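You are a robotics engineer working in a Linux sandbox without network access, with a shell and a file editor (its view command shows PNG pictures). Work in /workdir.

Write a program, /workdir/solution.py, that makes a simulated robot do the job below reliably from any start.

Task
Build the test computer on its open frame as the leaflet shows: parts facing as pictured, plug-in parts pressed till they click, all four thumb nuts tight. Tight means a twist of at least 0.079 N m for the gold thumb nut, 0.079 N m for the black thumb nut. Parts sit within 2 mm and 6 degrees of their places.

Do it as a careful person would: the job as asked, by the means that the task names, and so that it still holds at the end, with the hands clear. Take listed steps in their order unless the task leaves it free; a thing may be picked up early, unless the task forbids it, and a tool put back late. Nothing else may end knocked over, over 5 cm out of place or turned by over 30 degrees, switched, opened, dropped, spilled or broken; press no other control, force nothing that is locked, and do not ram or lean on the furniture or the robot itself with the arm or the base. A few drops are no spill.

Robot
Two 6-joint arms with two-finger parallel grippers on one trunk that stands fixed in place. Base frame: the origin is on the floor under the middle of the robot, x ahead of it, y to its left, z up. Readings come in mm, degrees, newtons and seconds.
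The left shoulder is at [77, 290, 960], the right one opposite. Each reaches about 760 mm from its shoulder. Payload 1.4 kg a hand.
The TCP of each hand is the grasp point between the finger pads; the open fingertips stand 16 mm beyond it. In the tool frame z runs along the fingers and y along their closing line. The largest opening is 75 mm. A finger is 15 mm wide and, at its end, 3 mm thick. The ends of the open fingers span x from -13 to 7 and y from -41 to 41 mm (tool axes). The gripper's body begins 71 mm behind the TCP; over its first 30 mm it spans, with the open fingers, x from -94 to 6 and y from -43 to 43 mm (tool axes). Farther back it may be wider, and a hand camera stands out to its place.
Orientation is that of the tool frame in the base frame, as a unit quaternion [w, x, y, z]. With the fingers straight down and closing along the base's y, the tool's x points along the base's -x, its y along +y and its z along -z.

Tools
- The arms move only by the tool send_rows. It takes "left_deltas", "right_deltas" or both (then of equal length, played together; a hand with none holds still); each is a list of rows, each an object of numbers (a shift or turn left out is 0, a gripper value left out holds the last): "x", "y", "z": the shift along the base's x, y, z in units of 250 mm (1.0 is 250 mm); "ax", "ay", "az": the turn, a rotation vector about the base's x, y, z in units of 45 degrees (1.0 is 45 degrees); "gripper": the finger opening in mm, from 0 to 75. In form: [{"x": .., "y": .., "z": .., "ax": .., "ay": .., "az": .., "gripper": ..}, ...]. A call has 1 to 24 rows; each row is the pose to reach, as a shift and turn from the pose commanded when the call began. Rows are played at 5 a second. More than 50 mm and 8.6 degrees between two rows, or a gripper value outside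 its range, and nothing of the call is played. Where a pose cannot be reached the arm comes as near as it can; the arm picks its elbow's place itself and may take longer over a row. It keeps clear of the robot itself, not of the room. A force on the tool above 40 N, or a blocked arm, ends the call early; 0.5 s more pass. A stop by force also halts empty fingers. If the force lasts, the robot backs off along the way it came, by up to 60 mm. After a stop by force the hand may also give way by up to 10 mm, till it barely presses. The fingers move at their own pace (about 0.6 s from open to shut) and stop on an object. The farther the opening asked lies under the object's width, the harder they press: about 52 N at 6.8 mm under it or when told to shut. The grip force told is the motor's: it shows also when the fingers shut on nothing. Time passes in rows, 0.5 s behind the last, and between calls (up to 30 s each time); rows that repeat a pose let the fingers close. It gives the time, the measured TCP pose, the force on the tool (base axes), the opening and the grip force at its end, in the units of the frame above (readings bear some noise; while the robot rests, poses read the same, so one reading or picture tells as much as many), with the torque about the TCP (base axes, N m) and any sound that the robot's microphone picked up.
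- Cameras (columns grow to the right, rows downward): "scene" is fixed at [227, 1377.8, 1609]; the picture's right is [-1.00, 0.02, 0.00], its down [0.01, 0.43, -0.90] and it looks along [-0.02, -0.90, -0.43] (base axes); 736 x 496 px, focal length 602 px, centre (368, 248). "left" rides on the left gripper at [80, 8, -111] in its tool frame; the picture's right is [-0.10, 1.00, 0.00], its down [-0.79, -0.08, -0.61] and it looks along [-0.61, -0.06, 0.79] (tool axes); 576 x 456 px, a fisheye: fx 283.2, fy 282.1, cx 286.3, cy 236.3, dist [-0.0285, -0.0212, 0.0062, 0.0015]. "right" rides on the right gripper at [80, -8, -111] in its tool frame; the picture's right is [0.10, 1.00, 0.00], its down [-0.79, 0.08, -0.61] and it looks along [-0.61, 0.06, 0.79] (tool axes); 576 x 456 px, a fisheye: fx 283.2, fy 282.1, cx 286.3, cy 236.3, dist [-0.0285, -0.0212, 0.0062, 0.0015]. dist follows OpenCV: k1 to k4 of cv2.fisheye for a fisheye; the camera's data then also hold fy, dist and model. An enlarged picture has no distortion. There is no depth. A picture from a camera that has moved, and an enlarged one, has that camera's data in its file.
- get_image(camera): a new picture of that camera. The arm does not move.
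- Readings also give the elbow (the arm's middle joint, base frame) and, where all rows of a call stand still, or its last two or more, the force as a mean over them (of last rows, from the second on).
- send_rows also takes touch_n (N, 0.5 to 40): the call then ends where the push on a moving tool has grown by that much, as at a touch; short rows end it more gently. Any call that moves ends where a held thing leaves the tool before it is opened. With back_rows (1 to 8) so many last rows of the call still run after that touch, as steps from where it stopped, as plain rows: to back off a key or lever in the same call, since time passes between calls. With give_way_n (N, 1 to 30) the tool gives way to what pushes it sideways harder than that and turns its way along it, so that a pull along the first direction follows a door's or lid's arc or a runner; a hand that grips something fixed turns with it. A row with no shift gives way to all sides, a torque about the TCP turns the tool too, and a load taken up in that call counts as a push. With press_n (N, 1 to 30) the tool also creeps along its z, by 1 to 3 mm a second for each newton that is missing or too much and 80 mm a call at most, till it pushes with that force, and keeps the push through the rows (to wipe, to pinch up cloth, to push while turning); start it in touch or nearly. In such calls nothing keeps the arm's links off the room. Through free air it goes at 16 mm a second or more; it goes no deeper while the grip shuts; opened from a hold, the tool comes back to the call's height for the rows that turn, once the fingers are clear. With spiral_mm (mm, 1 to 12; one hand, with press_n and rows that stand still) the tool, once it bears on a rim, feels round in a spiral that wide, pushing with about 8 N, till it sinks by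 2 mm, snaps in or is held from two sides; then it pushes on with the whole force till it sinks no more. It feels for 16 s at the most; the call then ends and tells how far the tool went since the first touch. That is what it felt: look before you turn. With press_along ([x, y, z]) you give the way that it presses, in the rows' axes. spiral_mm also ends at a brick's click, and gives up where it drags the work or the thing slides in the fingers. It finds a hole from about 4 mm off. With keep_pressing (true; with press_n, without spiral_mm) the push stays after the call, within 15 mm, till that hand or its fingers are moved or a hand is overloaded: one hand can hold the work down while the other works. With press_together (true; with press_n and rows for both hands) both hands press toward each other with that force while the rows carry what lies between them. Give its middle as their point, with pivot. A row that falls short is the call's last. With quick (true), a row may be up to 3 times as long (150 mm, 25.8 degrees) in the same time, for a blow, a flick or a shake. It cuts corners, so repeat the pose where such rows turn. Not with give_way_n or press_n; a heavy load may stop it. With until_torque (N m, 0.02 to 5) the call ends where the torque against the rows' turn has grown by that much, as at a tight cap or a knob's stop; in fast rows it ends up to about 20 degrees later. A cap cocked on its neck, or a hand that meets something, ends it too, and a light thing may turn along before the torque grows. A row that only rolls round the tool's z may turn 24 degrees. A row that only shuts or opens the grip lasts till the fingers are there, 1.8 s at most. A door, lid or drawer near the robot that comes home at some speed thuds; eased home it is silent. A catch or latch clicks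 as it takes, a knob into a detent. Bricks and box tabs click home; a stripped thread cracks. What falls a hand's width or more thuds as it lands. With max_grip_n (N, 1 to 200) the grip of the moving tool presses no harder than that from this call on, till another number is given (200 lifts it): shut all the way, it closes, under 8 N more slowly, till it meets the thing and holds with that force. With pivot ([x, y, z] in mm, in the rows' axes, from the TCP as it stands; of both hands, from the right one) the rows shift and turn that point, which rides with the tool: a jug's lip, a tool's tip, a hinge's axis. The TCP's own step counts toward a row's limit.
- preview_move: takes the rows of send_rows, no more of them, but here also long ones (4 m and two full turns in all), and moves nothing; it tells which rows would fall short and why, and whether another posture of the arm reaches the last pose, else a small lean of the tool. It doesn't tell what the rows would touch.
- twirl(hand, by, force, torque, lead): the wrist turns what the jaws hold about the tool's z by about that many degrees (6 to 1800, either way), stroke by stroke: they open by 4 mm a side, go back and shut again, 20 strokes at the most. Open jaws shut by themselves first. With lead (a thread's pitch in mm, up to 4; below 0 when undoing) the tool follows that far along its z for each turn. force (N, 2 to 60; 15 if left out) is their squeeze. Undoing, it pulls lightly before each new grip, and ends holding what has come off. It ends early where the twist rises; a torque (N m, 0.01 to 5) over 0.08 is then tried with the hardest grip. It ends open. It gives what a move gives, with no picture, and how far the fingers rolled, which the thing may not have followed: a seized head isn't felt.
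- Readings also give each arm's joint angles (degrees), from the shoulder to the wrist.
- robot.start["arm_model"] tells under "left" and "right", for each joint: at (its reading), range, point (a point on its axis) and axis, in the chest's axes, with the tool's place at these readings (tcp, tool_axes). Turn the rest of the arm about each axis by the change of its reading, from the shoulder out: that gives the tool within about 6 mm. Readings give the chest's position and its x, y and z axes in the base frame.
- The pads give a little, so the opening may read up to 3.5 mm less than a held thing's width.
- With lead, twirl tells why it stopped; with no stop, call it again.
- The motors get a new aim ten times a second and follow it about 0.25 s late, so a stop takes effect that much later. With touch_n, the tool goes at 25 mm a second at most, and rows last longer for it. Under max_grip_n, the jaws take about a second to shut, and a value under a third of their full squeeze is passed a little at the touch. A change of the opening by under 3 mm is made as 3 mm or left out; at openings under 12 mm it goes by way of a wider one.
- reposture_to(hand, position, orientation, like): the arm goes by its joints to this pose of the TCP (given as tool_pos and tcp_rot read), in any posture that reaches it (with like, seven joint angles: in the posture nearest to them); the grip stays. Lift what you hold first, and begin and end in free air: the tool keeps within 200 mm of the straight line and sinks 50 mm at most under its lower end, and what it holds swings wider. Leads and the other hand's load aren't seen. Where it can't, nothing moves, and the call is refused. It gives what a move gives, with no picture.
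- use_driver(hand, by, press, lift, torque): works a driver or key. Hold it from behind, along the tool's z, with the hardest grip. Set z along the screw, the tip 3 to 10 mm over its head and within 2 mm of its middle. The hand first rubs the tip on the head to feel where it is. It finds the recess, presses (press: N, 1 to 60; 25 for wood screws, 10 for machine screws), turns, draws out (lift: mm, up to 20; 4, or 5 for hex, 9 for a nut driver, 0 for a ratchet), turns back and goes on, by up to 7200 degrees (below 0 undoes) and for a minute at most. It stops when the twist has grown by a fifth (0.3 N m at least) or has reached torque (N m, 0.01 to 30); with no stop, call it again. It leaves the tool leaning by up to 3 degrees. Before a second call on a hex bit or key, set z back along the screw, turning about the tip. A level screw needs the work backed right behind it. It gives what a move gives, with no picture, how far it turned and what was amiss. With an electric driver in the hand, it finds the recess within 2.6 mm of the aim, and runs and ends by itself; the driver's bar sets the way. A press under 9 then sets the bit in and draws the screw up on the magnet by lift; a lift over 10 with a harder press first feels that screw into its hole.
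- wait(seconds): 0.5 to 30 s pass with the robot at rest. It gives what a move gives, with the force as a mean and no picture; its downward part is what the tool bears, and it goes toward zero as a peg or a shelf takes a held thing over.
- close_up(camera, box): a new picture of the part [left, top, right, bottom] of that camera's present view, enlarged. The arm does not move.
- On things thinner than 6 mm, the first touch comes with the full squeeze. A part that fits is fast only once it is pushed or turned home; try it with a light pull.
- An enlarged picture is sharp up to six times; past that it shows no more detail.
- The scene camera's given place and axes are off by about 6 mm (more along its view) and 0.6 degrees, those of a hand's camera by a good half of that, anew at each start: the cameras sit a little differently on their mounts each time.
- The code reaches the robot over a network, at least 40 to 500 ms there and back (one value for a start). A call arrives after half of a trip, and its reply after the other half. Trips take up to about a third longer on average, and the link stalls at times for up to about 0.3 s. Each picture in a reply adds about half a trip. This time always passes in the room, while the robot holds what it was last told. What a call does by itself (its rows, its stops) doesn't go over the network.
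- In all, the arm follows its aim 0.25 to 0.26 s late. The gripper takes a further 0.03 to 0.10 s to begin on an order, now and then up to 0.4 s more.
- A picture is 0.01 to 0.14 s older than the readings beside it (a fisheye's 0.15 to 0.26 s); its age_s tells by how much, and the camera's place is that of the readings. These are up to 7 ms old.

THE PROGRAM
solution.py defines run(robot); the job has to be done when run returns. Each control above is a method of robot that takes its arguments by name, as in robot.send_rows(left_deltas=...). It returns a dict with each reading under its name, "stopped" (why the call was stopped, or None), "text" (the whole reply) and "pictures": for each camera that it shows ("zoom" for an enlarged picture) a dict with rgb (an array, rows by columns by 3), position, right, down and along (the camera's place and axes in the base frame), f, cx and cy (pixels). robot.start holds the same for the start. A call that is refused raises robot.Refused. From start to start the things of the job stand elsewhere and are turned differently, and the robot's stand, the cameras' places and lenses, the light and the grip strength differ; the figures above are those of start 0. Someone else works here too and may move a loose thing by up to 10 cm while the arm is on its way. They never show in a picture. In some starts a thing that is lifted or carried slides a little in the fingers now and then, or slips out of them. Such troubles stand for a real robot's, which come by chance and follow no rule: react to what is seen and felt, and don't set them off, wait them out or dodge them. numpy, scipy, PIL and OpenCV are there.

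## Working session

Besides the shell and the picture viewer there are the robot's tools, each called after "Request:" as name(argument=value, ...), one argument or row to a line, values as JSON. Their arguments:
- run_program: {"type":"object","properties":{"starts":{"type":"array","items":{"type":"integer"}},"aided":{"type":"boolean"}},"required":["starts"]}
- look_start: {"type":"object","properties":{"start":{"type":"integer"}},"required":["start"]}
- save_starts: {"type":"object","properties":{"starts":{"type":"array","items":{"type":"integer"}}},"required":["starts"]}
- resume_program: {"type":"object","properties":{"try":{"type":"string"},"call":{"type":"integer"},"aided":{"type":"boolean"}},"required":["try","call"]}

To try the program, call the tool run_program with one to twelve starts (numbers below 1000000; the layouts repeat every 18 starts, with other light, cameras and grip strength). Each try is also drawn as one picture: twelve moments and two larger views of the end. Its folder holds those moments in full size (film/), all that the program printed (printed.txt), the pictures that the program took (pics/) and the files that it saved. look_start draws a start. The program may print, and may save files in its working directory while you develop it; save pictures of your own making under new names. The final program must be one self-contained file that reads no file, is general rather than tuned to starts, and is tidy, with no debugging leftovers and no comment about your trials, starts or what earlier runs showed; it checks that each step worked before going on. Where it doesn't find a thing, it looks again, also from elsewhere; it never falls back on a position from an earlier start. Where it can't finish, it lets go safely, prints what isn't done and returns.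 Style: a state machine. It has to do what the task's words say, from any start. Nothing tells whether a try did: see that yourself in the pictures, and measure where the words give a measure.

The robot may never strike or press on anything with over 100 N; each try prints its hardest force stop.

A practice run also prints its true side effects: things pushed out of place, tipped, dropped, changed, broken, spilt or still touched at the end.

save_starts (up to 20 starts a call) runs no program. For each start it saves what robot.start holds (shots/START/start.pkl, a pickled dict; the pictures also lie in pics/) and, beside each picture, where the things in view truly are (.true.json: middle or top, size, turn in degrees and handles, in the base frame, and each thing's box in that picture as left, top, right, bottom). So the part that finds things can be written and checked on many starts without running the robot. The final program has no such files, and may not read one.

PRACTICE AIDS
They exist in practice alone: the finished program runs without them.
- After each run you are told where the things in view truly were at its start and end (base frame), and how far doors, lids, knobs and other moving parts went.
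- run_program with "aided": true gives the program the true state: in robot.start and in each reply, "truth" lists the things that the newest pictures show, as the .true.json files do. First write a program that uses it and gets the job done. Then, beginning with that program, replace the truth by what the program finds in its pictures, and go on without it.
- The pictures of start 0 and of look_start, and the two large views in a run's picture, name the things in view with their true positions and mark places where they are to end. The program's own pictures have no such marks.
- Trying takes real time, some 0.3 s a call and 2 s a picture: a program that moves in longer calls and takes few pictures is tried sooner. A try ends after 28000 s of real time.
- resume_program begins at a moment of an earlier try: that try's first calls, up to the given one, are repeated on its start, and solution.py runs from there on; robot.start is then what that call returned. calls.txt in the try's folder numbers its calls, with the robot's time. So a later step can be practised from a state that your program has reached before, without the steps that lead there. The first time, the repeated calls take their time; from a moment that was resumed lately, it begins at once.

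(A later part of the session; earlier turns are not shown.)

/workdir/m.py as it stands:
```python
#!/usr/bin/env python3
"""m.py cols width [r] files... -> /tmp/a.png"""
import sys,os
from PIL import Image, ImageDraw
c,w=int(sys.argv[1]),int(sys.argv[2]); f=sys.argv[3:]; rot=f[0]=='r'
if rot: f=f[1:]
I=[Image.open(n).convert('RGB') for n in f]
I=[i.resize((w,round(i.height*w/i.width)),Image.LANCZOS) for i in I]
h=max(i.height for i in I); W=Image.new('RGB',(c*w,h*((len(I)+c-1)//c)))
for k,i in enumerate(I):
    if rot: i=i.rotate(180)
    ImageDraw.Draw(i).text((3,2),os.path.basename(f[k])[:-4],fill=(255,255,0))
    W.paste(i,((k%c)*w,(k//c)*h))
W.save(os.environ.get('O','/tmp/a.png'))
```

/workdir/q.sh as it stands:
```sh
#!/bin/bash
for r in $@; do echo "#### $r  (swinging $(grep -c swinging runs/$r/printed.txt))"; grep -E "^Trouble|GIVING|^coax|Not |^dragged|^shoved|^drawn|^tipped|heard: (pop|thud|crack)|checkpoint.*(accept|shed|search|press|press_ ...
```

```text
truly, at the start (base frame, mm): open test frame middle [505.0, -27.0, 756.0], turned -89.0 degrees; bare mainboard middle [515.0, 245.0, 776.0], turned -90.0 degrees; desktop processor middle [365.0, 305.0, 758.0], turned -90.0 degrees; contact frame middle [365.0, 210.0, 759.0], turned -90.0 degrees; gold thumb nut middle [314.0, -58.0, 747.0], turned 26.0 degrees; black thumb nut middle [341.0, 386.0, 747.0], turned 62.0 degrees; purple memory module middle [349.0, -260.0, 760.0], turned -90.0 degrees; gold thumb nut middle [357.0, -50.0, 747.0], turned 14.0 degrees; black thumb nut middle [311.0, -330.0, 747.0], turned -87.0 degrees; purple memory module middle [390.0, -260.0, 760.0], turned -90.0 degrees; chipset heat sink middle [648.0, -133.0, 749.0], turned 26.0 degrees; start button module middle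 [308.0, -140.0, 748.0], turned 5.0 degrees; plug-in power module middle [370.0, -377.0, 763.0], turned -90.0 degrees; tower cooler middle [616.0, -308.0, 768.0], turned -111.0 degrees; cooler fan middle [452.0, -230.0, 784.0], turned -90.0 degrees; slim graphics card middle [515.0, -380.0, 783.0], turned -90.0 degrees
truly, at the end (base frame, mm): open test frame middle [454.0, 2.0, 756.0], turned -90.0 degrees; bare mainboard middle [455.0, 22.0, 777.0], turned -90.0 degrees; contact frame middle [471.0, 10.0, 772.0], turned -90.0 degrees; gold thumb nut middle [376.0, -56.0, 770.0], turned -112.0 degrees; black thumb nut middle [471.0, 52.0, 783.0], turned 111.0 degrees; purple memory module middle [411.0, 22.0, 781.0], turned -90.0 degrees; gold thumb nut middle [377.0, 100.0, 770.0], turned 40.0 degrees; black thumb nut middle [471.0, -32.0, 783.0], turned -121.0 degrees; purple memory module middle [392.0, 22.0, 781.0], turned -90.0 degrees; chipset heat sink middle [442.0, 75.0, 774.0], turned 0.0 degrees; start button module middle [392.0, -97.0, 762.0], turned 180.0 degrees; plug-in power module middle [451.0, -54.0, 784.0], turned -91.0 degrees; tower cooler middle [455.0, 10.0, 824.0], turned -90.0 degrees; cooler fan middle [437.0, 10.0, 840.0], turned -91.0 degrees; slim graphics card middle [471.0, 105.0, 804.0], turned -90.0 degrees; test drive middle [489.0, -99.0, 803.0], turned -91.0 degrees
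6 meas frame         ok  q0.52 s0.47 c0.57 n219 su1.2 tw[-0.1  0.4 -0.  -0.  -0.   0.1] @[442.6   4.9 740.2]
277 meas card          ok  q0.64 s0.65 c0.64 n414 su1.0 tw[-0.2 -0.  -0.3 -0.   0.  -0. ] @[459.3  98.4 773.1]
278 meas frame         ok  q0.47 s0.49 c0.46 n90 su1.2 tw[-0.  -0.1 -0.1 -0.   0.  -0.1] @[442.6   4.5 740.2]
279 meas card          ok  q0.51 s0.48 c0.55 n656 su0.8 tw[ 0.1 -0.   0.2 -0.2  0.   0.2] @[459.7  98.3 773.3]
hover [ 0.13 -2.37] 9.61 10.67 [ 0.39 -0.11  0.03 -0.14  0.73  0.32]
hover [ 0.13 -1.17] 10.32 11.06 [ 0.2  -0.52  0.88 -0.73  0.37  0.54]
lower [ 1.08 -1.25] [1.96 2.4 ] [ 1.2  1.5 -1.6] 
lower [ 1.41 -1.19] [1.93 1.98] [-0.7  0.5  0.8] 
bear 6.0 [-0.62 -0.43] [0.85 1.35] [1.  0.3 3.2] 
bear 12.0 [-0.92 -2.67] [-1.21 -0.03] [-0.6 -0.7  9.1] 
bear 16.64 [-3.48 -3.62] [-4.02 -2.  ] [-1.7  0.5 15. ] 
== checkpoint 920 check card t=2021 real=3347
280 meas frame         ok  q0.54 s0.51 c0.58 n246 su1.2 tw[-0.2 -1.   0.6 -0.2  0.1  0. ] @[442.4   3.3 740.9]
281 meas card          ok  q0.52 s0.51 c0.54 n534 su2.2 tw[-0.4  3.9 -2.4 -6.4 -1.3 -0.1] @[460.  100.1 764.7]
282 meas frame         ok  q0.55 s0.57 c0.53 n113 su1.0 tw[ 0.   0.4 -0.  -0.   0.  -0. ] @[442.7   5.  740.3]
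283 meas card          ok  q0.51 s0.52 c0.49 n630 su1.3 tw[-0.2  0.1  0.6 -0.1 -0.   0. ] @[459.6 100.3 765.6]
inspect [-0.04 -0.41] 1.15 3.37
== checkpoint 923 press card t=2022 real=3355
284 meas frame         ok  q0.56 s0.57 c0.55 n156 su1.5 tw[-0.2  0.4  0.9  0.  -0.   0. ] @[442.6   5.  741.2]
285 meas card          ok  q0.49 s0.49 c0.50 n608 su2.0 tw[ 0.1 -0.5 -0.6 -0.1  0.1  0.2] @[459.6  99.6 764.8]
press 14.0 -1.59 [-2.2  -1.58 -0.23] [-0.46  0.57 -0.25] [ 0.5  0.8 12.9] 
press 21.0 -2.36 [-2.99 -2.34 -1.72] [-0.62  0.73 -0.25] [ 1.6  1.7 20.3] 
press 27.0 -3.02 [-3.48 -3.   -3.31] [-0.61  0.73 -0.33] [ 0.1  2.4 25.4] 
press 31.0 -2.17 [-5.75 -2.15 -8.08] [-0.44  1.37 -0.33] [ 0.   4.1 27.4] 
   #937 send_rows ['heard: snap'] None []
press 31.33 -2.63 [ -4.77  -2.62 -10.23] [-0.52  1.13 -0.41] [ 0.1  3.5 29. ] heard: snap
== checkpoint 939 check card t=2061 real=3413
286 meas frame         ok  q0.56 s0.57 c0.55 n132 su1.3 tw[-0.7 -1.   0.3 -0.2  0.1 -0. ] @[441.8   3.6 740.6]
287 meas card          ok  q0.52 s0.53 c0.51 n604 su1.3 tw[-0.1 -1.   0.1  0.7 -0.2  0.2] @[459.5 100.  763.2]
inspect [ 0.09 -0.53] 0.07 0.34
== checkpoint 941 accept card t=2062 real=3416
== checkpoint 941 finish card t=2062 real=3416
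END calls 942 t 2068.1 real 3420 cpu 213

start 50: the program ran to its end; ended at 2580 s after 1020 calls; force stops 1, the hardest at 42 N; side effects: none; picture: runs/065_start50/film.png
truly, at the start (base frame, mm): open test frame middle [569.0, 193.0, 756.0], turned -82.0 degrees; bare mainboard middle [565.0, 445.0, 776.0], turned -90.0 degrees; desktop processor middle [415.0, 505.0, 758.0], turned -90.0 degrees; contact frame middle [434.0, 413.0, 758.0], turned -90.0 degrees; gold thumb nut middle [429.0, 165.0, 747.0], turned 103.0 degrees; black thumb nut middle [356.0, 302.0, 747.0], turned -62.0 degrees; purple memory module middle [399.0, -60.0, 760.0], turned -90.0 degrees; gold thumb nut middle [429.0, 293.0, 747.0], turned -28.0 degrees; black thumb nut middle [368.0, 234.0, 747.0], turned 177.0 degrees; purple memory module middle [440.0, -60.0, 760.0], turned -90.0 degrees; chipset heat sink middle [420.0, 208.0, 749.0], turned -167.0 degrees; start button module middle [358.0, 185.0, 748.0], turned 137.0 degrees; plug-in power module middle [420.0, -177.0, 763.0], turned -90.0 degrees; tower cooler middle [659.0, -8.0, 771.0], turned -82.0 degrees; cooler fan middle [572.0, -60.0, 784.0], turned -102.0 degrees; slim graphics card middle [565.0, -180.0, 783.0], turned -90.0 degrees
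truly, at the end (base frame, mm): open test frame middle [453.0, 193.0, 756.0], turned -89.0 degrees; bare mainboard middle [453.0, 212.0, 777.0], turned -89.0 degrees; contact frame middle [469.0, 201.0, 772.0], turned -89.0 degrees; gold thumb nut middle [373.0, 289.0, 770.0], turned 165.0 degrees; purple memory module middle [409.0, 211.0, 781.0], turned -89.0 degrees; gold thumb nut middle [376.0, 133.0, 771.0], turned 67.0 degrees; purple memory module middle [390.0, 211.0, 781.0], turned -89.0 degrees; chipset heat sink middle [439.0, 265.0, 773.0], turned -179.0 degrees; start button module middle [393.0, 93.0, 762.0], turned -179.0 degrees; plug-in power module middle [450.0, 137.0, 784.0], turned -89.0 degrees; tower cooler middle [454.0, 200.0, 824.0], turned -89.0 degrees; cooler fan middle [435.0, 200.0, 840.0], turned -89.0 degrees; slim graphics card middle [468.0, 296.0, 804.0], turned -89.0 degrees; test drive middle [490.0, 92.0, 803.0], turned -89.0 degrees; yellow power lead middle [578.0, -370.0, 743.0]; yellow power plug middle [671.0, -398.0, 745.0], turned -90.0 degrees
rame         ok  q0.55 s0.51 c0.59 n190 su1.1 tw[ 0.   0.1  0.  -0.1 -0.  -0. ] @[457.1 195.1 740.4]
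269 meas card          ok  q0.51 s0.74 c0.35 n214 su1.0 tw[ 0.4  0.2 -0.3  0.3 -0.3 -0.2] @[472.5 290.6 775.3]
hover [ 0.44 -0.88] 11.27 11.62 [-0.15  0.17 -0.38  0.25 -0.06 -0.33]
lower [ 1.57 -1.57] [7.62 8.17] [-0.7 -0.2 -0.7] 
bear 4.0 [ 1.7  -0.39] [2.4  2.43] [-1.8  0.6 -1.3] 
lower [ 1.8  -0.64] [2.02 2.17] [ 0.6 -0.1  0.9] 
bear 6.0 [2.18 0.66] [1.73 2.07] [-0.1  0.3  3.8] 
bear 12.0 [ 2.16 -0.28] [1.31 1.33] [-2.2 -0.1  8.8] 
bear 18.0 [2.23 0.53] [0.8  0.84] [-2.2  1.  14.5] 
bear 23.0 [ 2.18 -0.1 ] [0.42 0.54] [-2.2  0.8 20.9] 
bear 27.0 [ 1.47 -0.1 ] [-0.04  0.19] [-1.8  0.6 25. ] 
== checkpoint 996 check card t=2524 real=3947
270 meas frame         ok  q0.52 s0.50 c0.53 n244 su1.2 tw[-0.2  0.3  0.4  0.   0.1  0.1] @[456.7 195.4 740.8]
271 meas card          ok  q0.54 s0.63 c0.46 n338 su1.9 tw[-0.8  3.7 -1.8 -6.  -1.3 -0.2] @[472.  290.9 765.9]
272 meas frame         ok  q0.53 s0.52 c0.55 n191 su1.7 tw[ 0.2 -0.4  0.2 -0.1 -0.1 -0. ] @[457.3 194.7 740.6]
273 meas card          ok  q0.41 s0.62 c0.26 n161 su1.4 tw[-0.3  0.1 -0.1  0.  -0.6  0. ] @[472.1 291.1 765.9]
inspect [ 0.04 -0.16] 0.58 3.37
== checkpoint 999 press card t=2525 real=3954
274 meas frame         ok  q0.64 s0.62 c0.65 n197 su1.3 tw[-0.1 -1.2  0.6 -0.1 -0.  -0.1] @[457.  193.7 741. ]
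275 meas card          ok  q0.52 s0.58 c0.47 n622 su0.9 tw[-0.1 -0.  -0.1 -0.1 -0.   0.2] @[472.2 290.8 765.8]
press 14.0 0.27 [2.22 0.29 1.05] [-0.28 -0.17  0.33] [-0.4  1.9 13.2] 
press 21.0 -0.17 [ 1.74 -0.15  0.05] [-0.21 -0.1   0.34] [ 0.3  4.5 20.4] 
press 27.0 -0.68 [-0.51 -0.68 -1.91] [-0.28  0.63  0.18] [-1.4  3.6 26. ] 
press 31.0 -0.59 [-1.96 -0.59 -5.86] [-0.38  1.35  0.35] [-2.1  4.4 28. ] 
press 35.0 -0.61 [-2.2  -0.61 -6.2 ] [-0.38  1.52  0.34] [-2.5  4.2 33. ] 
   #1014 send_rows ['heard: snap'] stopped in row 2 (left hand): the force on the tool passed its limit at 42 N (the readings are from after the stop); the commanded pose is now the measured one []
== checkpoint 1017 check card t=2572 real=4027
276 meas frame         ok  q0.64 s0.63 c0.66 n184 su1.2 tw[-0.4 -0.7 -0.1 -0.   0.1 -0.1] @[456.7 194.1 740.3]
277 meas card          ok  q0.50 s0.56 c0.44 n621 su0.7 tw[ 0.1 -0.1  0.6 -0.1  0.   0.1] @[472.2 290.8 764.6]
inspect [ 0.09 -0.09] 0.49 0.51
== checkpoint 1019 accept card t=2574 real=4030
== checkpoint 1019 finish card t=2574 real=4030
END calls 1020 t 2579.6 real 4035 cpu 271

start 87: the program ran to its end; ended at 2514 s after 1106 calls; force stops 1, the hardest at 44 N; side effects: none; picture: runs/065_start87/film.png
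truly, at the start (base frame, mm): open test frame middle [565.0, 42.0, 756.0], turned -83.0 degrees; bare mainboard middle [565.0, 295.0, 776.0], turned -90.0 degrees; desktop processor middle [415.0, 355.0, 758.0], turned -90.0 degrees; contact frame middle [415.0, 260.0, 759.0], turned -90.0 degrees; gold thumb nut middle [390.0, 88.0, 747.0], turned 122.0 degrees; black thumb nut middle [410.0, 138.0, 747.0], turned 46.0 degrees; purple memory module middle [399.0, -210.0, 760.0], turned -90.0 degrees; gold thumb nut middle [350.0, 191.0, 747.0], turned 159.0 degrees; black thumb nut middle [555.0, -111.0, 747.0], turned -166.0 degrees; purple memory module middle [440.0, -210.0, 760.0], turned -90.0 degrees; chipset heat sink middle [406.0, 24.0, 749.0], turned 64.0 degrees; start button module middle [680.0, -193.0, 748.0], turned 33.0 degrees; plug-in power module middle [420.0, -327.0, 763.0], turned -90.0 degrees; tower cooler middle [599.0, -180.0, 797.0], turned -90.0 degrees; cooler fan middle [791.0, -180.0, 752.0], turned -145.0 degrees; slim graphics card middle [565.0, -330.0, 783.0], turned -90.0 degrees
truly, at the end (base frame, mm): open test frame middle [416.0, 41.0, 756.0], turned -84.0 degrees; bare mainboard middle [414.0, 61.0, 777.0], turned -84.0 degrees; contact frame middle [432.0, 50.0, 772.0], turned -84.0 degrees; gold thumb nut middle [345.0, -25.0, 770.0], turned 104.0 degrees; black thumb nut middle [427.0, 92.0, 783.0], turned 124.0 degrees; purple memory module middle [351.0, 54.0, 781.0], turned -84.0 degrees; gold thumb nut middle [328.0, 130.0, 770.0], turned 51.0 degrees; black thumb nut middle [436.0, 9.0, 783.0], turned -86.0 degrees; purple memory module middle [370.0, 56.0, 781.0], turned -84.0 degrees; chipset heat sink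 middle [395.0, 112.0, 774.0], turned 96.0 degrees; start button module middle [365.0, -64.0, 762.0], turned -174.0 degrees; plug-in power module middle [418.0, -15.0, 784.0], turned -84.0 degrees; tower cooler middle [416.0, 49.0, 824.0], turned -84.0 degrees; cooler fan middle [397.0, 47.0, 840.0], turned -84.0 degrees; slim graphics card middle [421.0, 145.0, 804.0], turned -84.0 degrees; test drive middle [462.0, -56.0, 803.0], turned -84.0 degrees
  0.4  0.1 -0.   0.   0.1] @[423.4  41.9 740.5]
290 meas card          ok  q0.50 s0.48 c0.52 n662 su1.2 tw[ 0.5 -0.7 -0.2 -0.2  0.3 -0. ] @[428.3 137.9 775.2]
hover [-1.36  0.15] 11.63 11.7 [-0.17  0.16 -0.4   0.17  0.06 -0.03]
hover [-1.61 -0.34] 10.2 10.61 [-0.04 -0.06 -0.14 -0.09  0.14 -0.19]
hover [-1.12  1.07] 12.34 12.74 [-0.02 -0.09  0.41 -0.43  0.27 -0.27]
hover [ 0.23 -0.77] 11.25 11.53 [-0.05  0.03 -0.3   0.24 -0.28  0.04]
lower [ 0.7  -0.84] [5.64 5.69] [-1.4 -2.  -0.9] 
lower [ 0.81 -0.69] [2.44 2.97] [-0.5  0.9  1.2] 
bear 6.0 [-0.16 -1.71] [1.59 1.8 ] [0.7 1.3 3.7] 
bear 12.0 [-1.59 -2.46] [0.33 0.51] [-0.8 -1.5  8.2] 
bear 17.35 [-4.63 -3.39] [-3.06 -1.97] [-1.  -2.  15.8] 
== checkpoint 1081 check card t=2463 real=3610
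291 meas frame         ok  q0.51 s0.52 c0.50 n244 su1.7 tw[-0.8 -1.1  0.7 -0.2  0.1 -0.1] @[422.3  40.2 741. ]
292 meas card          ok  q0.46 s0.53 c0.40 n617 su2.2 tw[-1.1  3.9 -1.8 -6.3 -2.3 -0.2] @[429.8 138.2 766. ]
293 meas frame         ok  q0.59 s0.60 c0.58 n116 su2.6 tw[ 0.4  0.7 -0.3 -0.   0.1  0. ] @[423.5  42.1 740.1]
294 meas card          ok  q0.51 s0.53 c0.48 n638 su1.4 tw[ 0.3 -0.4 -0.2 -0.1  0.3  0. ] @[429.9 137.9 765.9]
inspect [ 0.08 -0.42] 1.19 3.41
== checkpoint 1084 press card t=2464 real=3616
295 meas frame         ok  q0.56 s0.60 c0.52 n150 su1.1 tw[-0.1  0.7  0.4  0.   0.1 -0. ] @[423.1  42.2 740.7]
296 meas card          ok  q0.49 s0.51 c0.46 n605 su1.9 tw[ 0.  -0.1 -0.6 -0.2  0.   0.2] @[429.9 138.1 765.5]
press 14.0 -1.24 [ 1.01 -1.15  1.65] [-0.52 -0.28 -0.17] [-1.1  2.9 12.2] 
press 21.0 -0.87 [ 0.32 -0.85  1.42] [-0.45 -0.19 -0.24] [-1.3  2.7 21.2] 
press 27.0 -0.92 [-0.17 -0.94  1.01] [-0.45 -0.19 -0.24] [-1.6  4.2 25.9] 
press 31.0 -0.6 [-1.02 -0.7  -2.42] [-0.33  0.46 -0.24] [-3.   5.4 29.8] 
press 35.0 0.14 [-2.49 -0.09 -4.06] [-0.1   0.88 -0.39] [-2.8  5.2 33.4] 
   #1100 send_rows ['heard: snap'] stopped in row 2 (left hand): the force on the tool passed its limit at 44 N (the readings are from after the stop); the commanded pose is now the measured one []
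== checkpoint 1103 check card t=2506 real=3675
297 meas frame         ok  q0.56 s0.60 c0.53 n144 su1.2 tw[-0.5 -0.5  0.5 -0.1  0.1 -0.1] @[422.7  41.  740.9]
298 meas card          ok  q0.50 s0.58 c0.44 n569 su1.0 tw[-0.  -0.6 -0.   0.3 -0.3  0.3] @[429.9 138.2 763.7]
inspect [ 0.13 -0.5 ] -0.18 0.3
== checkpoint 1105 accept card t=2508 real=3678
== checkpoint 1105 finish card t=2508 real=3679
END calls 1106 t 2513.9 real 3682 cpu 290

start 56: the program ran to its end; ended at 2974 s after 1182 calls; force stops 2, the hardest at 43 N; side effects: none; picture: runs/065_start56/film.png
truly, at the start (base frame, mm): open test frame middle [622.0, 2.0, 756.0], turned -107.0 degrees; bare mainboard middle [615.0, 245.0, 776.0], turned -90.0 degrees; desktop processor middle [465.0, 305.0, 758.0], turned -90.0 degrees; contact frame middle [465.0, 215.0, 759.0], turned -90.0 degrees; gold thumb nut middle [474.0, 399.0, 747.0], turned 77.0 degrees; purple memory module middle [449.0, -260.0, 760.0], turned -90.0 degrees; gold thumb nut middle [433.0, -66.0, 747.0], turned -87.0 degrees; black thumb nut middle [409.0, 111.0, 747.0], turned 18.0 degrees; purple memory module middle [490.0, -260.0, 760.0], turned -90.0 degrees; chipset heat sink middle [461.0, -30.0, 749.0], turned 79.0 degrees; start button module middle [434.0, 31.0, 748.0], turned -67.0 degrees; plug-in power module middle [470.0, -377.0, 763.0], turned -90.0 degrees; tower cooler middle [480.0, -462.0, 767.0], turned -88.0 degrees; cooler fan middle [552.0, -230.0, 784.0], turned -90.0 degrees; slim graphics card middle [615.0, -380.0, 783.0], turned -90.0 degrees; test drive middle [595.0, -323.0, 794.0], turned -90.0 degrees
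truly, at the end (base frame, mm): open test frame middle [488.0, 10.0, 756.0], turned -90.0 degrees; bare mainboard middle [487.0, 30.0, 777.0], turned -90.0 degrees; desktop processor middle [504.0, 19.0, 768.0], turned -90.0 degrees; contact frame middle [504.0, 18.0, 772.0], turned -90.0 degrees; gold thumb nut middle [410.0, -48.0, 770.0], turned 22.0 degrees; black thumb nut middle [765.0, 193.0, 747.0], turned -139.0 degrees; purple memory module middle [424.0, 30.0, 781.0], turned -90.0 degrees; gold thumb nut middle [409.0, 108.0, 770.0], turned 99.0 degrees; black thumb nut middle [503.0, 60.0, 783.0], turned 166.0 degrees; purple memory module middle [443.0, 30.0, 781.0], turned -90.0 degrees; chipset heat sink middle [474.0, 84.0, 773.0], turned -90.0 degrees; start button module middle [426.0, -89.0, 762.0], turned -180.0 degrees; plug-in power module middle [484.0, -45.0, 784.0], turned -90.0 degrees; tower cooler middle [488.0, 19.0, 824.0], turned -91.0 degrees; cooler fan middle [469.0, 19.0, 840.0], turned -91.0 degrees; slim graphics card middle [503.0, 114.0, 804.0], turned -90.0 degrees
eas card          ok  q0.69 s0.68 c0.70 n163 su0.8 tw[-0.4 -0.   0.  -0.1  0.  -0.1] @[500.6 125.1 775. ]
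311 meas frame         ok  q0.49 s0.46 c0.53 n97 su0.9 tw[-0.   0.   0.3 -0.  -0.  -0. ] @[487.2  28.4 740.8]
312 meas card          ok  q0.50 s0.48 c0.53 n652 su0.3 tw[ 0.3  0.1  0.  -0.  -0.   0.1] @[501.2 125.2 774.9]
hover [-1.95  0.88] 11.0 11.45 [-0.14 -0.05  0.17 -0.37  0.23 -0.02]
hover [-0.93  0.55] 10.32 10.71 [-0.02 -0.2   0.18 -0.18  0.2   0.15]
lower [ 0.43 -0.29] [7.6  7.92] [ 0.3 -0.3 -1. ] 
bear 4.0 [-0.95 -0.5 ] [1.06 1.82] [0.9 1.  0.7] 
lower [ 0.24 -0.31] [1.74 1.91] [-0.5 -1.  -0.3] 
bear 6.0 [-0.69 -0.98] [0.25 0.27] [ 0.  -1.1  3.2] 
bear 12.0 [-1.44 -2.5 ] [-1.86 -1.35] [-0.3  0.  10.4] 
bear 13.36 [-2.43 -3.03] [-2.64 -2.13] [ 0.7  0.1 10.8] 
== checkpoint 1158 check card t=2913 real=4281
313 meas frame         ok  q0.52 s0.47 c0.58 n240 su0.7 tw[-0.  -0.3 -0.1 -0.1  0.   0.1] @[487.1  28.  740.4]
314 meas card          ok  q0.61 s0.70 c0.53 n384 su2.4 tw[-1.1  3.5 -1.9 -6.  -2.3 -0.3] @[503.5 124.  765.6]
315 meas frame         ok  q0.55 s0.54 c0.57 n105 su1.4 tw[ 0.2  0.7  0.1  0.  -0.   0. ] @[487.4  29.1 740.6]
316 meas card          ok  q0.51 s0.53 c0.48 n621 su1.0 tw[ 0.2  0.4  0.1 -0.1  0.   0.1] @[503.4 124.5 765.8]
inspect [ 0.24 -0.51] 0.25 3.73
== checkpoint 1161 press card t=2915 real=4289
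317 meas frame         ok  q0.60 s0.61 c0.59 n204 su1.3 tw[-0.7  0.3 -0.7  0.1  0.2  0.2] @[486.2  29.  739.8]
318 meas card          ok  q0.47 s0.57 c0.40 n602 su1.6 tw[ 0.3  0.1  0.5 -0.  -0.  -0.1] @[503.6 124.3 766.1]
press 14.0 0.63 [0.46 0.63 2.07] [-0.16 -0.36 -0.46] [-1.1  2.3 14.4] 
press 21.0 0.74 [0.05 0.74 1.75] [-0.06 -0.12 -0.45] [-3.6  3.9 21.5] 
press 27.0 1.01 [-2.69  1.   -1.68] [ 0.2   0.43 -0.43] [-2.7  3.7 26.4] 
press 30.44 1.3 [-3.75  1.29 -4.99] [ 0.31  0.66 -0.59] [-4.1  4.1 30.5] 
   #1176 send_rows ['heard: snap'] stopped in row 2 (left hand): the force on the tool passed its limit at 43 N (the readings are from after the stop); the commanded pose is now the measured one []
== checkpoint 1179 check card t=2966 real=4369
319 meas frame         ok  q0.64 s0.63 c0.66 n213 su2.8 tw[-1.5 -1.8  0.3 -0.2  0.1 -0.2] @[485.5  26.5 740.8]
320 meas card          ok  q0.46 s0.55 c0.39 n621 su1.4 tw[ 0.3 -0.2  0.8 -0.4  0.  -0.2] @[503.  123.9 764.5]
inspect [ 0.22 -0.45] 0.62 0.7
== checkpoint 1181 accept card t=2968 real=4372
== checkpoint 1181 finish card t=2968 real=4372
END calls 1182 t 2973.8 real 4376 cpu 349

start 39: the program ran to its end; ended at 2830 s after 1181 calls; force stops 2, the hardest at 40 N; side effects: wpc fan on the floor; picture: runs/065_start39/film.png
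truly, at the start (base frame, mm): open test frame middle [595.0, 135.0, 756.0], turned -90.0 degrees; bare mainboard middle [615.0, 395.0, 776.0], turned -90.0 degrees; desktop processor middle [465.0, 455.0, 758.0], turned -90.0 degrees; contact frame middle [482.0, 361.0, 758.0], turned -87.0 degrees; gold thumb nut middle [419.0, 259.0, 747.0], turned -172.0 degrees; black thumb nut middle [475.0, 539.0, 747.0], turned -17.0 degrees; purple memory module middle [449.0, -110.0, 760.0], turned -90.0 degrees; gold thumb nut middle [407.0, 345.0, 747.0], turned 113.0 degrees; black thumb nut middle [456.0, 192.0, 747.0], turned -5.0 degrees; purple memory module middle [490.0, -110.0, 760.0], turned -90.0 degrees; chipset heat sink middle [456.0, 107.0, 749.0], turned -180.0 degrees; start button module middle [748.0, 275.0, 748.0], turned -97.0 degrees; plug-in power module middle [470.0, -227.0, 763.0], turned -90.0 degrees; tower cooler middle [547.0, -327.0, 767.0], turned 19.0 degrees; cooler fan middle [397.0, -178.0, 754.0], turned 84.0 degrees; slim graphics card middle [615.0, -230.0, 783.0], turned -90.0 degrees
truly, at the end (base frame, mm): open test frame middle [491.0, 146.0, 756.0], turned -92.0 degrees; bare mainboard middle [492.0, 167.0, 777.0], turned -92.0 degrees; contact frame middle [506.0, 155.0, 772.0], turned -92.0 degrees; gold thumb nut middle [411.0, 91.0, 770.0], turned 134.0 degrees; black thumb nut middle [508.0, 196.0, 783.0], turned -179.0 degrees; purple memory module middle [448.0, 168.0, 781.0], turned -92.0 degrees; gold thumb nut middle [416.0, 247.0, 770.0], turned 70.0 degrees; purple memory module middle [429.0, 169.0, 781.0], turned -92.0 degrees; chipset heat sink middle [480.0, 220.0, 774.0], turned -2.0 degrees; start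 button module middle [426.0, 49.0, 762.0], turned 88.0 degrees; plug-in power module middle [485.0, 91.0, 784.0], turned -91.0 degrees; tower cooler middle [491.0, 155.0, 824.0], turned -92.0 degrees; cooler fan middle [57.0, -266.0, 35.0], turned 12.0 degrees; slim graphics card middle [510.0, 250.0, 804.0], turned -92.0 degrees; test drive middle [523.0, 45.0, 803.0], turned -92.0 degrees; yellow power lead middle [628.0, -420.0, 743.0]
 -0.1  0.1  0.1] @[486.  250.5 773.7]
296 meas frame         ok  q0.59 s0.58 c0.60 n231 su1.0 tw[ 0.2 -0.1 -0.1 -0.1  0.  -0. ] @[467.  154.6 740.2]
297 meas card          ok  q0.46 s0.69 c0.31 n231 su0.6 tw[ 0.4 -0.1 -0.4  0.1 -0.  -0.1] @[486.3 250.4 773.4]
hover [0.43 0.33] 9.94 10.18 [-0.01 -0.26  0.21 -0.05 -0.13  0.13]
lower [ 0.41 -0.2 ] [5.24 5.28] [ 1.3 -0.6 -1.1] 
lower [0.82 0.49] [2.18 2.28] [ 2.1 -0.7  3. ] 
bear 6.0 [0.54 0.36] [1.27 1.38] [ 0.1 -1.1  3.6] 
bear 12.0 [-0.64 -0.43] [-0.54  0.25] [0.4 0.8 7.9] 
bear 18.0 [-0.63 -0.21] [-2.94 -1.81] [-0.4  0.2 13. ] 
bear 23.0 [-0.56 -0.34] [-4.69 -3.03] [ 1.2  0.2 18.8] 
bear 27.0 [-1.21 -0.58] [-6.91 -4.75] [ 1.7 -0.1 23.2] 
== checkpoint 1156 check card t=2776 real=4250
298 meas frame         ok  q0.52 s0.51 c0.53 n244 su0.7 tw[-0.4 -0.4  0.3 -0.   0.1 -0. ] @[466.5 154.3 740.5]
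299 meas card          ok  q0.56 s0.65 c0.48 n336 su1.8 tw[-0.2  3.8 -0.8 -6.1 -0.6 -0.4] @[486.  250.  766.3]
300 meas frame         ok  q0.57 s0.57 c0.56 n231 su1.1 tw[ 0.3 -0.1 -0.  -0.   0.  -0. ] @[467.2 154.6 740.2]
301 meas card          ok  q0.40 s0.48 c0.33 n242 su2.1 tw[-0.4 -0.3 -0.4 -0.2 -0.7  0.1] @[486.1 249.6 766.1]
inspect [ 0.2  -0.47] 1.49 3.86
== checkpoint 1159 press card t=2778 real=4258
302 meas frame         ok  q0.62 s0.63 c0.61 n276 su1.9 tw[-0.8  0.7  1.1  0.   0.1 -0.1] @[466.1 155.4 741.3]
303 meas card          ok  q0.51 s0.60 c0.42 n616 su1.0 tw[-0.1  0.  -0.3 -0.1  0.   0.2] @[486.2 250.  765.8]
press 14.0 0.78 [-1.66  0.83 -1.92] [-0.13  0.69  0.23] [ 1.   2.5 10.8] 
press 21.0 0.3 [-1.47  0.35 -3.93] [-0.19  1.1   0.23] [ 1.6  1.7 17.8] 
press 27.0 0.06 [-2.45  0.14 -7.02] [-0.25  1.5   0.16] [ 2.9  2.8 24.4] 
press 31.0 -0.23 [-2.78 -0.15 -9.61] [-0.23  1.68  0.23] [ 2.7  3.7 28. ] 
press 31.73 -0.29 [ -3.76  -0.17 -12.42] [-0.29  2.11  0.23] [ 2.5  4.2 28.3] 
   #1175 send_rows ['heard: snap'] stopped in row 3 (left hand): the force on the tool passed its limit at 40 N (the readings are from after the stop); the commanded pose is now the measured one []
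== checkpoint 1178 check card t=2823 real=4329
304 meas frame         ok  q0.64 s0.64 c0.65 n271 su1.9 tw[-1.1 -0.8  0.1 -0.1  0.2 -0.2] @[465.6 154.  740.3]
305 meas card          ok  q0.50 s0.57 c0.45 n602 su0.9 tw[ 0.4 -0.   0.8 -0.2  0.5  0.1] @[486.3 250.1 764.2]
inspect [ 0.08 -0.08] 0.3 0.97
== checkpoint 1180 accept card t=2824 real=4332
== checkpoint 1180 finish card t=2824 real=4332
END calls 1181 t 2829.7 real 4336 cpu 354
```

```bash
cd /workdir
for s in 40 41 42 43 44 81 46 47 50 87 56 39; do echo "$s snaps $(grep -c "heard: snap'" runs/065_start$s/printed.txt) troubles $(grep -c "^Trouble" runs/065_start$s/printed.txt)"; done; ./q.sh 065_start42 065_start43 | cut -c1-260
```

```text
40 snaps 9 troubles 1
41 snaps 9 troubles 2
42 snaps 7 troubles 9
43 snaps 7 troubles 9
44 snaps 9 troubles 19
81 snaps 9 troubles 5
46 snaps 9 troubles 1
47 snaps 10 troubles 1
50 snaps 9 troubles 1
87 snaps 9 troubles 2
56 snaps 9 troubles 9
39 snaps 8 troubles 9
#### 065_start42  (swinging 10)
  drawn [-43.3  25.    0. ] [-38.92  22.44   3.11] (45.22926363249446, 1.2857693981818037) [ 8.7 -5.7 -5.5] 8.1
131 accept mainboard t=238; 182 accept gold nut t=394; 
  coax gold nut drag left -40.25 0.0 [-32.49  18.03   0.  ] [585.    45.   740.02]
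  dragged [-32.49  18.03   0.  ] [-39.88  16.29  -7.16] [ 3.1 -2.2  2.8]
(1 searches) 275 accept gold nut t=651; 
  Trouble in 'check': the processor does not sit right
329 accept processor t=753; 364 accept contact frame t=829; 411 accept heat sink t=935; 463 accept black nut t=1094; 518 accept black nut t=1254; 552 accept power module t=1330; 594 accept memory t=1424; 630 press memory t=1503; 646 accept memory t=1538; 
  Trouble in 'pick': the fingers do not get round the cooler
  Trouble in 'pick': the fingers do not get round the cooler
  Trouble in 'pick': the fingers do not get round the cooler
  Trouble in 'pick': the fingers do not get round the cooler
  Trouble in 'pick': the fingers do not get round the cooler
  Trouble in 'pick': the fingers do not get round the cooler
  Trouble in 'pick': the fingers do not get round the cooler
  Trouble in 'pick': the fingers do not get round the cooler
  !!!! GIVING UP cooler
832 accept button t=1970; 863 accept drive t=2038; 898 press card t=2140; 914 accept card t=2177; 
  END calls 915 t 2182.7 real 3426 cpu 236

#### 065_start43  (swinging 10)
  drawn [-62.79 -16.82   0.  ] [-65.5  -14.56   1.39] (66.9471832832168, 1.2293543607674084) [ 9.5  3.8 -6.6] 8.0
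  drawn [-35.36  35.36   0.  ] [-35.55  34.84   1.18] (49.70404186259935, 0.47104448776721136) [ 7.  -6.1 -3.4] 8.0
  drawn [-65.   0.   0.] [-72.86   4.81   1.46] (72.60080409191234, 2.471935684004108) [ 9.8  1.6 -6.3] 8.4
207 accept mainboard t=430; 258 accept gold nut t=589; 308 accept gold nut t=745; 329 accept processor t=792; 350 accept contact frame t=836; 376 accept heat sink t=895; 426 accept black nut t=1054; 475 accept black nut t=1216; 540 refit power module t=1371; 5
  Trouble in 'deliver': the left arm was stopped: stopped in row 11 (left hand): the force on the tool passed its limit at 40 N (the readings are from after the stop)
  573 shed memory t=1446
(1 searches) 636 accept memory t=1608; 689 press memory t=1753; 704 accept memory t=1789; 
  Trouble in 'pick': the fingers do not get round the cooler
  Trouble in 'pick': the fingers do not get round the cooler
  Trouble in 'pick': the fingers do not get round the cooler
  Trouble in 'pick': the fingers do not get round the cooler
  Trouble in 'pick': the fingers do not get round the cooler
  Trouble in 'pick': the fingers do not get round the cooler
  Trouble in 'pick': the fingers do not get round the cooler
  Trouble in 'pick': the fingers do not get round the cooler
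  !!!! GIVING UP cooler
898 accept button t=2268; 930 refit drive t=2365; 948 accept drive t=2404; 1027 press card t=2624; 1044 accept card t=2660; 
  END calls 1045 t 2666.0 real 4114 cpu 319
```

```bash
cd /workdir && grep -n -m1 "accept memory t=1538" runs/065_start42/printed.txt; awk '/checkpoint 646 accept/{f=1} f{print; n++} n>34{exit}' runs/065_start42/printed.txt | cut -c1-170; echo; awk '/checkpoint 704 accept/{f=1} f{print; n++} n>20{exit}' runs/065_start43/printed.txt | cut -c1-170; grep "choose cooler" runs/065_start4[23]/printed.txt | cut -c1-140
```

```text
612:== checkpoint 646 accept memory t=1538 real=2605
== checkpoint 646 accept memory t=1538 real=2605
choose cooler pick right 22.12 83.7 [ 0.52  0.09 -0.85] [ 636.79 -205.45  803.53]
== checkpoint 646 pick cooler t=1538 real=2611
201 meas cooler        ok  q0.73 s0.73 c0.72 n388 su0.6 tw[-0.  -0.3 -1.2 -0.1  0.  -0. ] @[ 636.8 -205.7  802.4]
202 meas cooler        ok  q0.69 s0.71 c0.67 n377 su4.9 tw[ 2.4 -1.3 -0.5  0.1 -0.1  0.3] @[ 639.7 -206.7  802.6]
close_on miss [-5.74 -2.08 -8.14]
203 meas cooler        ok  q0.72 s0.73 c0.70 n378 su0.7 tw[-0.5 -0.4 -0.1  0.   0.1 -0.3] @[ 637.6 -206.7  802.5]
close_on miss [-6.01 -3.99 -6.96]
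204 meas cooler        ok  q0.72 s0.73 c0.70 n380 su1.8 tw[ 1.  -1.2 -0.1  0.1  0.  -0. ] @[ 638.8 -207.8  802.4]
close_on miss [-7.38 -4.18 -6.08]
Trouble in 'pick': the fingers do not get round the cooler
== checkpoint 659 recover cooler t=1572 real=2639
== checkpoint 660 review cooler t=1575 real=2642
swinging [ 0.03  0.22 -0.4   0.22  0.03 -0.03]
205 meas cooler        ok  q0.71 s0.69 c0.73 n365 su2.4 tw[ 3.2 -2.   0.2  0.2 -0.1  0.2] @[ 641.9 -209.7  802.6]
choose cooler pick right 25.11 83.7 [ 0.51  0.1  -0.85] [ 639.78 -208.55  802.21]
== checkpoint 664 pick cooler t=1579 real=2654
206 meas cooler        ok  q0.72 s0.73 c0.71 n392 su1.5 tw[ 1.8 -0.7 -0.1  0.2 -0.1  0.3] @[ 641.7 -209.2  802.1]
207 meas cooler        ok  q0.70 s0.70 c0.69 n377 su4.9 tw[ 2.3 -1.4 -0.5  0.2  0.   0.3] @[ 643.6 -210.3  801.5]
close_on miss [-6.86 -2.2  -7.07]
208 meas cooler        ok  q0.72 s0.72 c0.72 n378 su1.0 tw[-0.8 -0.3 -0.3 -0.   0.1 -0.3] @[ 641.6 -210.4  801.6]
close_on miss [-7.12 -5.15 -5.59]
209 meas cooler        ok  q0.72 s0.73 c0.70 n385 su2.9 tw[ 2.3 -1.3 -0.   0.1  0.  -0.7] @[ 643.8 -212.1  801.8]
close_on miss [-6.23 -4.41 -6.09]
Trouble in 'pick': the fingers do not get round the cooler
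== checkpoint 677 recover cooler t=1614 real=2683
== checkpoint 678 review cooler t=1617 real=2685
210 meas cooler        ok  q0.68 s0.66 c0.70 n387 su3.7 tw[ 3.5 -4.1  0.1  0.3 -0.   0.3] @[ 647.1 -216.1  801.8]
choose cooler pick right 28.93 79.7 [ 0.51  0.11 -0.86] [ 644.82 -213.54  801.36]
== checkpoint 681 pick cooler t=1621 real=2701
211 meas cooler        ok  q0.72 s0.73 c0.72 n394 su1.6 tw[ 2.4  0.6 -0.   0.1 -0.2 -0.2] @[ 647.  -213.2  801.4]
212 meas cooler        ok  q0.70 s0.72 c0.69 n379 su4.9 tw[ 2.3 -1.9 -0.4 -0.1 -0.2  0.3] @[ 648.5 -215.2  801.1]
close_on miss [-6.9  -1.97 -7.5 ]
213 meas cooler        ok  q0.71 s0.72 c0.71 n381 su0.6 tw[-0.3 -0.3 -0.1  0.   0.1 -0.4] @[ 646.9 -215.2  801.2]
close_on miss [-3.37 -5.3  -4.57]

== checkpoint 704 accept memory t=1789 real=2969
choose cooler pick right 18.64 83.7 [ 0.36  0.43 -0.83] [621.6  -37.76 805.66]
== checkpoint 704 pick cooler t=1789 real=2977
208 meas cooler        ok  q0.72 s0.71 c0.73 n328 su2.2 tw[ 1.7 -2.2 -2.7 -0.1 -0.3  0.3] @[623.2 -39.7 803.2]
209 meas cooler*       ok  q0.67 s0.66 c0.68 n302 su1.5 tw[ 4.3  3.2 -0.8 -0.   0.  -3.6] @[626.4 -38.3 803.8]
close_on miss [ -2.68  -5.47 -15.65]
210 meas cooler        ok  q0.70 s0.69 c0.70 n357 su1.0 tw[ 0.4 -0.5  0.3 -0.2 -0.1  0. ] @[627.1 -38.6 804.8]
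close_on miss [-6.45 -7.33 -5.7 ]
211 meas cooler        ok  q0.49 s0.36 c0.67 n352 su4.7 tw[ 4.5  1.   0.4  0.3 -0.   0.7] @[631.6 -37.  804.9]
close_on miss [-6.25 -5.64 -5.88]
Trouble in 'pick': the fingers do not get round the cooler
== checkpoint 719 recover cooler t=1833 real=3014
== checkpoint 720 review cooler t=1836 real=3017
212 meas card          ok  q0.72 s0.76 c0.67 n538 su0.7 tw[-1.   0.7 -0.6  0.1  0.1 -0.2] @[ 612.2 -179.5  743.5]
213 meas cooler        ok  q0.67 s0.67 c0.68 n396 su5.0 tw[ 7.4  2.1  0.3  0.1 -0.5 -1.9] @[637.5 -37.2 805. ]
214 meas drive         ok  q0.74 s0.82 c0.67 n581 su2.2 tw[-2.2 -0.2 -0.6  0.5  0.3  0.3] @[ 591.  -116.5  743.6]
choose cooler pick right 21.71 83.7 [ 0.4   0.4  -0.82] [635.46 -37.6  805.42]
== checkpoint 725 pick cooler t=1840 real=3030
215 meas cooler        ok  q0.70 s0.70 c0.69 n317 su2.5 tw[ 3.   0.7 -0.7 -0.1 -0.1 -0.1] @[638.3 -36.9 804.8]
216 meas cooler        ok  q0.63 s0.60 c0.66 n322 su4.2 tw[ 3.3 -0.   0.8  0.1 -0.4 -0. ] @[640.2 -37.2 806.1]
close_on miss [-4.51 -1.51 -7.01]
runs/065_start42/printed.txt:choose cooler pick right 22.12 83.7 [ 0.52  0.09 -0.85] [ 636.79 -205.45  803.53]
runs/065_start42/printed.txt:choose cooler pick right 25.11 83.7 [ 0.51  0.1  -0.85] [ 639.78 -208.55  802.21]
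runs/065_start42/printed.txt:choose cooler pick right 28.93 79.7 [ 0.51  0.11 -0.86] [ 644.82 -213.54  801.36]
runs/065_start42/printed.txt:choose cooler pick right 31.14 83.7 [ 0.5   0.13 -0.86] [ 650.52 -216.09  800.5 ]
runs/065_start42/printed.txt:choose cooler pick right 35.86 79.7 [ 0.49  0.18 -0.85] [ 653.49 -217.22  799.05]
runs/065_start42/printed.txt:choose cooler pick right 40.61 75.7 [ 0.5   0.19 -0.85] [ 658.39 -220.14  798.51]
runs/065_start42/printed.txt:choose cooler pick right 43.63 75.7 [ 0.5   0.19 -0.84] [ 659.02 -221.41  798.42]
runs/065_start42/printed.txt:choose cooler pick right 47.17 75.7 [ 0.51  0.17 -0.84] [ 661.85 -224.31  798.68]
runs/065_start43/printed.txt:choose cooler pick right 18.64 83.7 [ 0.36  0.43 -0.83] [621.6  -37.76 805.66]
runs/065_start43/printed.txt:choose cooler pick right 21.71 83.7 [ 0.4   0.4  -0.82] [635.46 -37.6  805.42]
runs/065_start43/printed.txt:choose cooler pick right 24.76 83.7 [ 0.35  0.44 -0.83] [643.7  -30.06 804.6 ]
runs/065_start43/printed.txt:choose cooler pick right 27.8 83.7 [ 0.31  0.46 -0.83] [647.96 -23.03 804.59]
runs/065_start43/printed.txt:choose cooler pick right 28.38 83.7 [ 0.3   0.24 -0.92] [649.9  -17.46 804.59]
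runs/065_start43/printed.txt:choose cooler pick right 29.14 83.7 [ 0.3  -0.01 -0.95] [650.26 -16.11 804.56]
runs/065_start43/printed.txt:choose cooler pick right 30.63 83.7 [ 0.3  -0.   -0.95] [650.51 -12.24 804.57]
runs/065_start43/printed.txt:choose cooler pick right 30.88 83.7 [ 0.27  0.5  -0.83] [650.47  -9.87 804.71]
```

```bash
cd /workdir && grep -n "def cooler_model" -A22 src/d_models.py | cut -c1-170; grep -H "^gripped .* 70.3" runs/*/printed.txt | cut -c1-80; for r in runs/06[045]*/; do echo -n "$r: "; awk '/^choose cooler (pick|hand|put|deliv)/{printf "%s %s/%s/%s; ", $3,substr($4,1,1),$5,$6} /^coax cooler/{printf "COAX %s; ",$3}' $r/printed.txt | cut -c1-170; echo; done | grep -v '^$'; ./m.py 4 380 runs/065_start42/m20[1-4].jpg runs/065_start43/m208.jpg runs/065_start43/m209.jpg runs/065_start43/m210.jpg runs/065_start43/m211.jpg
```

```text
155:def cooler_model():
156-    x = CRADLE_AT[0]
157-    solids = [box((-18.5, 18.5), (-18.5, 18.5), (0, 13), COPPER),
158-              box((-17.9, 17.9), (-39.9, 39.9), (35.5, 103.8), (140, 142, 143)),
159-              box((-17.9, 17.9), (-39.9, 39.9), (103.8, 105.8), GREY),
160-              *well(x, 0, (31.8, 86.6), (26, 46), 3, BLACK, BEVEL), box(span(x, 31.8), (-43.3, 43.3), (26, 28), BLACK)]
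161-    for side in (1, -1):
162-        solids += [rod(11 * k, side * 26, 6.6, (105.8, 107.9), COPPER, sides=8, start=22.5) for k in (-1, 0, 1)]
163-        solids += [box((-14.3, 14.3), sorted(side * np.array(ys)), zs, None, sharp=False)
164-                   for ys, zs in (((8.5, 19), (13, 20)), ((12, 27), (20, 27)), ((19, 29.5), (27, 35.5)))]
165-    return Shape(solids)
166-
167-
168-def fan_model():
169-    """Origin: the fan's middle. The grille with the bright hub faces -x."""
170-    solids = [box((-12.5, 12.5), (-40, 40), (-40, 40), (46, 48, 48))]
171-    for side, hub in ((-1, SILVER), (1, (46, 48, 48))):
172-        face = pose((12.5 * side, 0, 0), ry(90 * side))
173-        solids += [rod(0, 0, 75, (0, 0.02), None, face, sharp=False), rod(0, 0, 27.6, (0, 0.5), hub, face, sharp=side < 0)]
174-        solids += [rod(i * 35.4, j * 35.4, 6, (0, 0.05), SILVER, face, sides=10) for i in (1, -1) for j in (1, -1)]
175-    return Shape(solids)
176-
177-
runs/049_start24/printed.txt:gripped 69.2 70.3
runs/060_start32/printed.txt:gripped 69.4 70.3
runs/065_start50/printed.txt:gripped 69.4 70.3
runs/060_start32/: pick l/38.15/79.7; put_down l/25.05/83.7; pick l/48.99/50.4; pick l/47.14/50.4; hand_over r/37.28/51.8; hand_over l/20.01/51.8; deliver l/5.53/49.2; 
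runs/060_start35/: pick l/35.34/42.4; pick l/35.5/46.4; hand_over r/23.2/51.8; deliver r/6.94/49.2; 
runs/064_start31/: pick r/25.65/50.4; hand_over l/16.53/51.8; deliver l/1.31/49.2; 
runs/064_start36/: pick l/42.08/50.4; hand_over r/29.34/51.8; deliver r/13.75/49.2; 
runs/064_start37/: COAX shove; pick r/34.86/42.4; hand_over l/26.04/51.8; deliver l/7.64/49.2; 
runs/064_start38/: pick r/24.78/50.4; hand_over l/21.4/51.8; deliver l/7.84/49.2; 
runs/065_start39/: pick r/19.82/50.4; hand_over l/16.6/51.8; deliver l/2.28/49.2; 
runs/065_start40/: pick r/24.99/50.4; hand_over l/18.36/51.8; deliver l/2.33/49.2; 
runs/065_start41/: COAX shove; COAX shove; pick r/44.56/46.4; hand_over l/36.66/51.8; put_down l/21.72/49.2; pick l/6.57/49.2; deliver l/1.81/49.2; 
runs/065_start42/: pick r/22.12/83.7; pick r/25.11/83.7; pick r/28.93/79.7; pick r/31.14/83.7; pick r/35.86/79.7; pick r/40.61/75.7; pick r/43.63/75.7; pick r/47.17/75.7; 
runs/065_start43/: pick r/18.64/83.7; pick r/21.71/83.7; pick r/24.76/83.7; pick r/27.8/83.7; pick r/28.38/83.7; pick r/29.14/83.7; pick r/30.63/83.7; pick r/30.88/83.7; 
runs/065_start44/: pick r/27.98/50.4; hand_over l/24.66/51.8; deliver l/11.21/49.2; 
runs/065_start46/: pick r/23.76/50.4; hand_over l/18.03/51.8; deliver l/2.15/49.2; 
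runs/065_start47/: pick r/27.65/75.7; pick r/27.96/50.4; hand_over l/23.42/51.8; deliver l/9.9/49.2; 
runs/065_start50/: COAX shove; pick l/34.25/79.7; pick l/35.82/79.7; put_down l/28.97/83.7; pick l/12.0/49.2; deliver l/4.17/49.2; 
runs/065_start56/: pick r/24.61/50.4; hand_over l/21.21/51.8; deliver l/5.92/49.2; 
runs/065_start81/: pick l/35.82/50.4; hand_over r/25.59/51.8; deliver r/8.5/49.2; 
runs/065_start87/: pick r/21.18/16.4; deliver r/18.05/8.4; 
```

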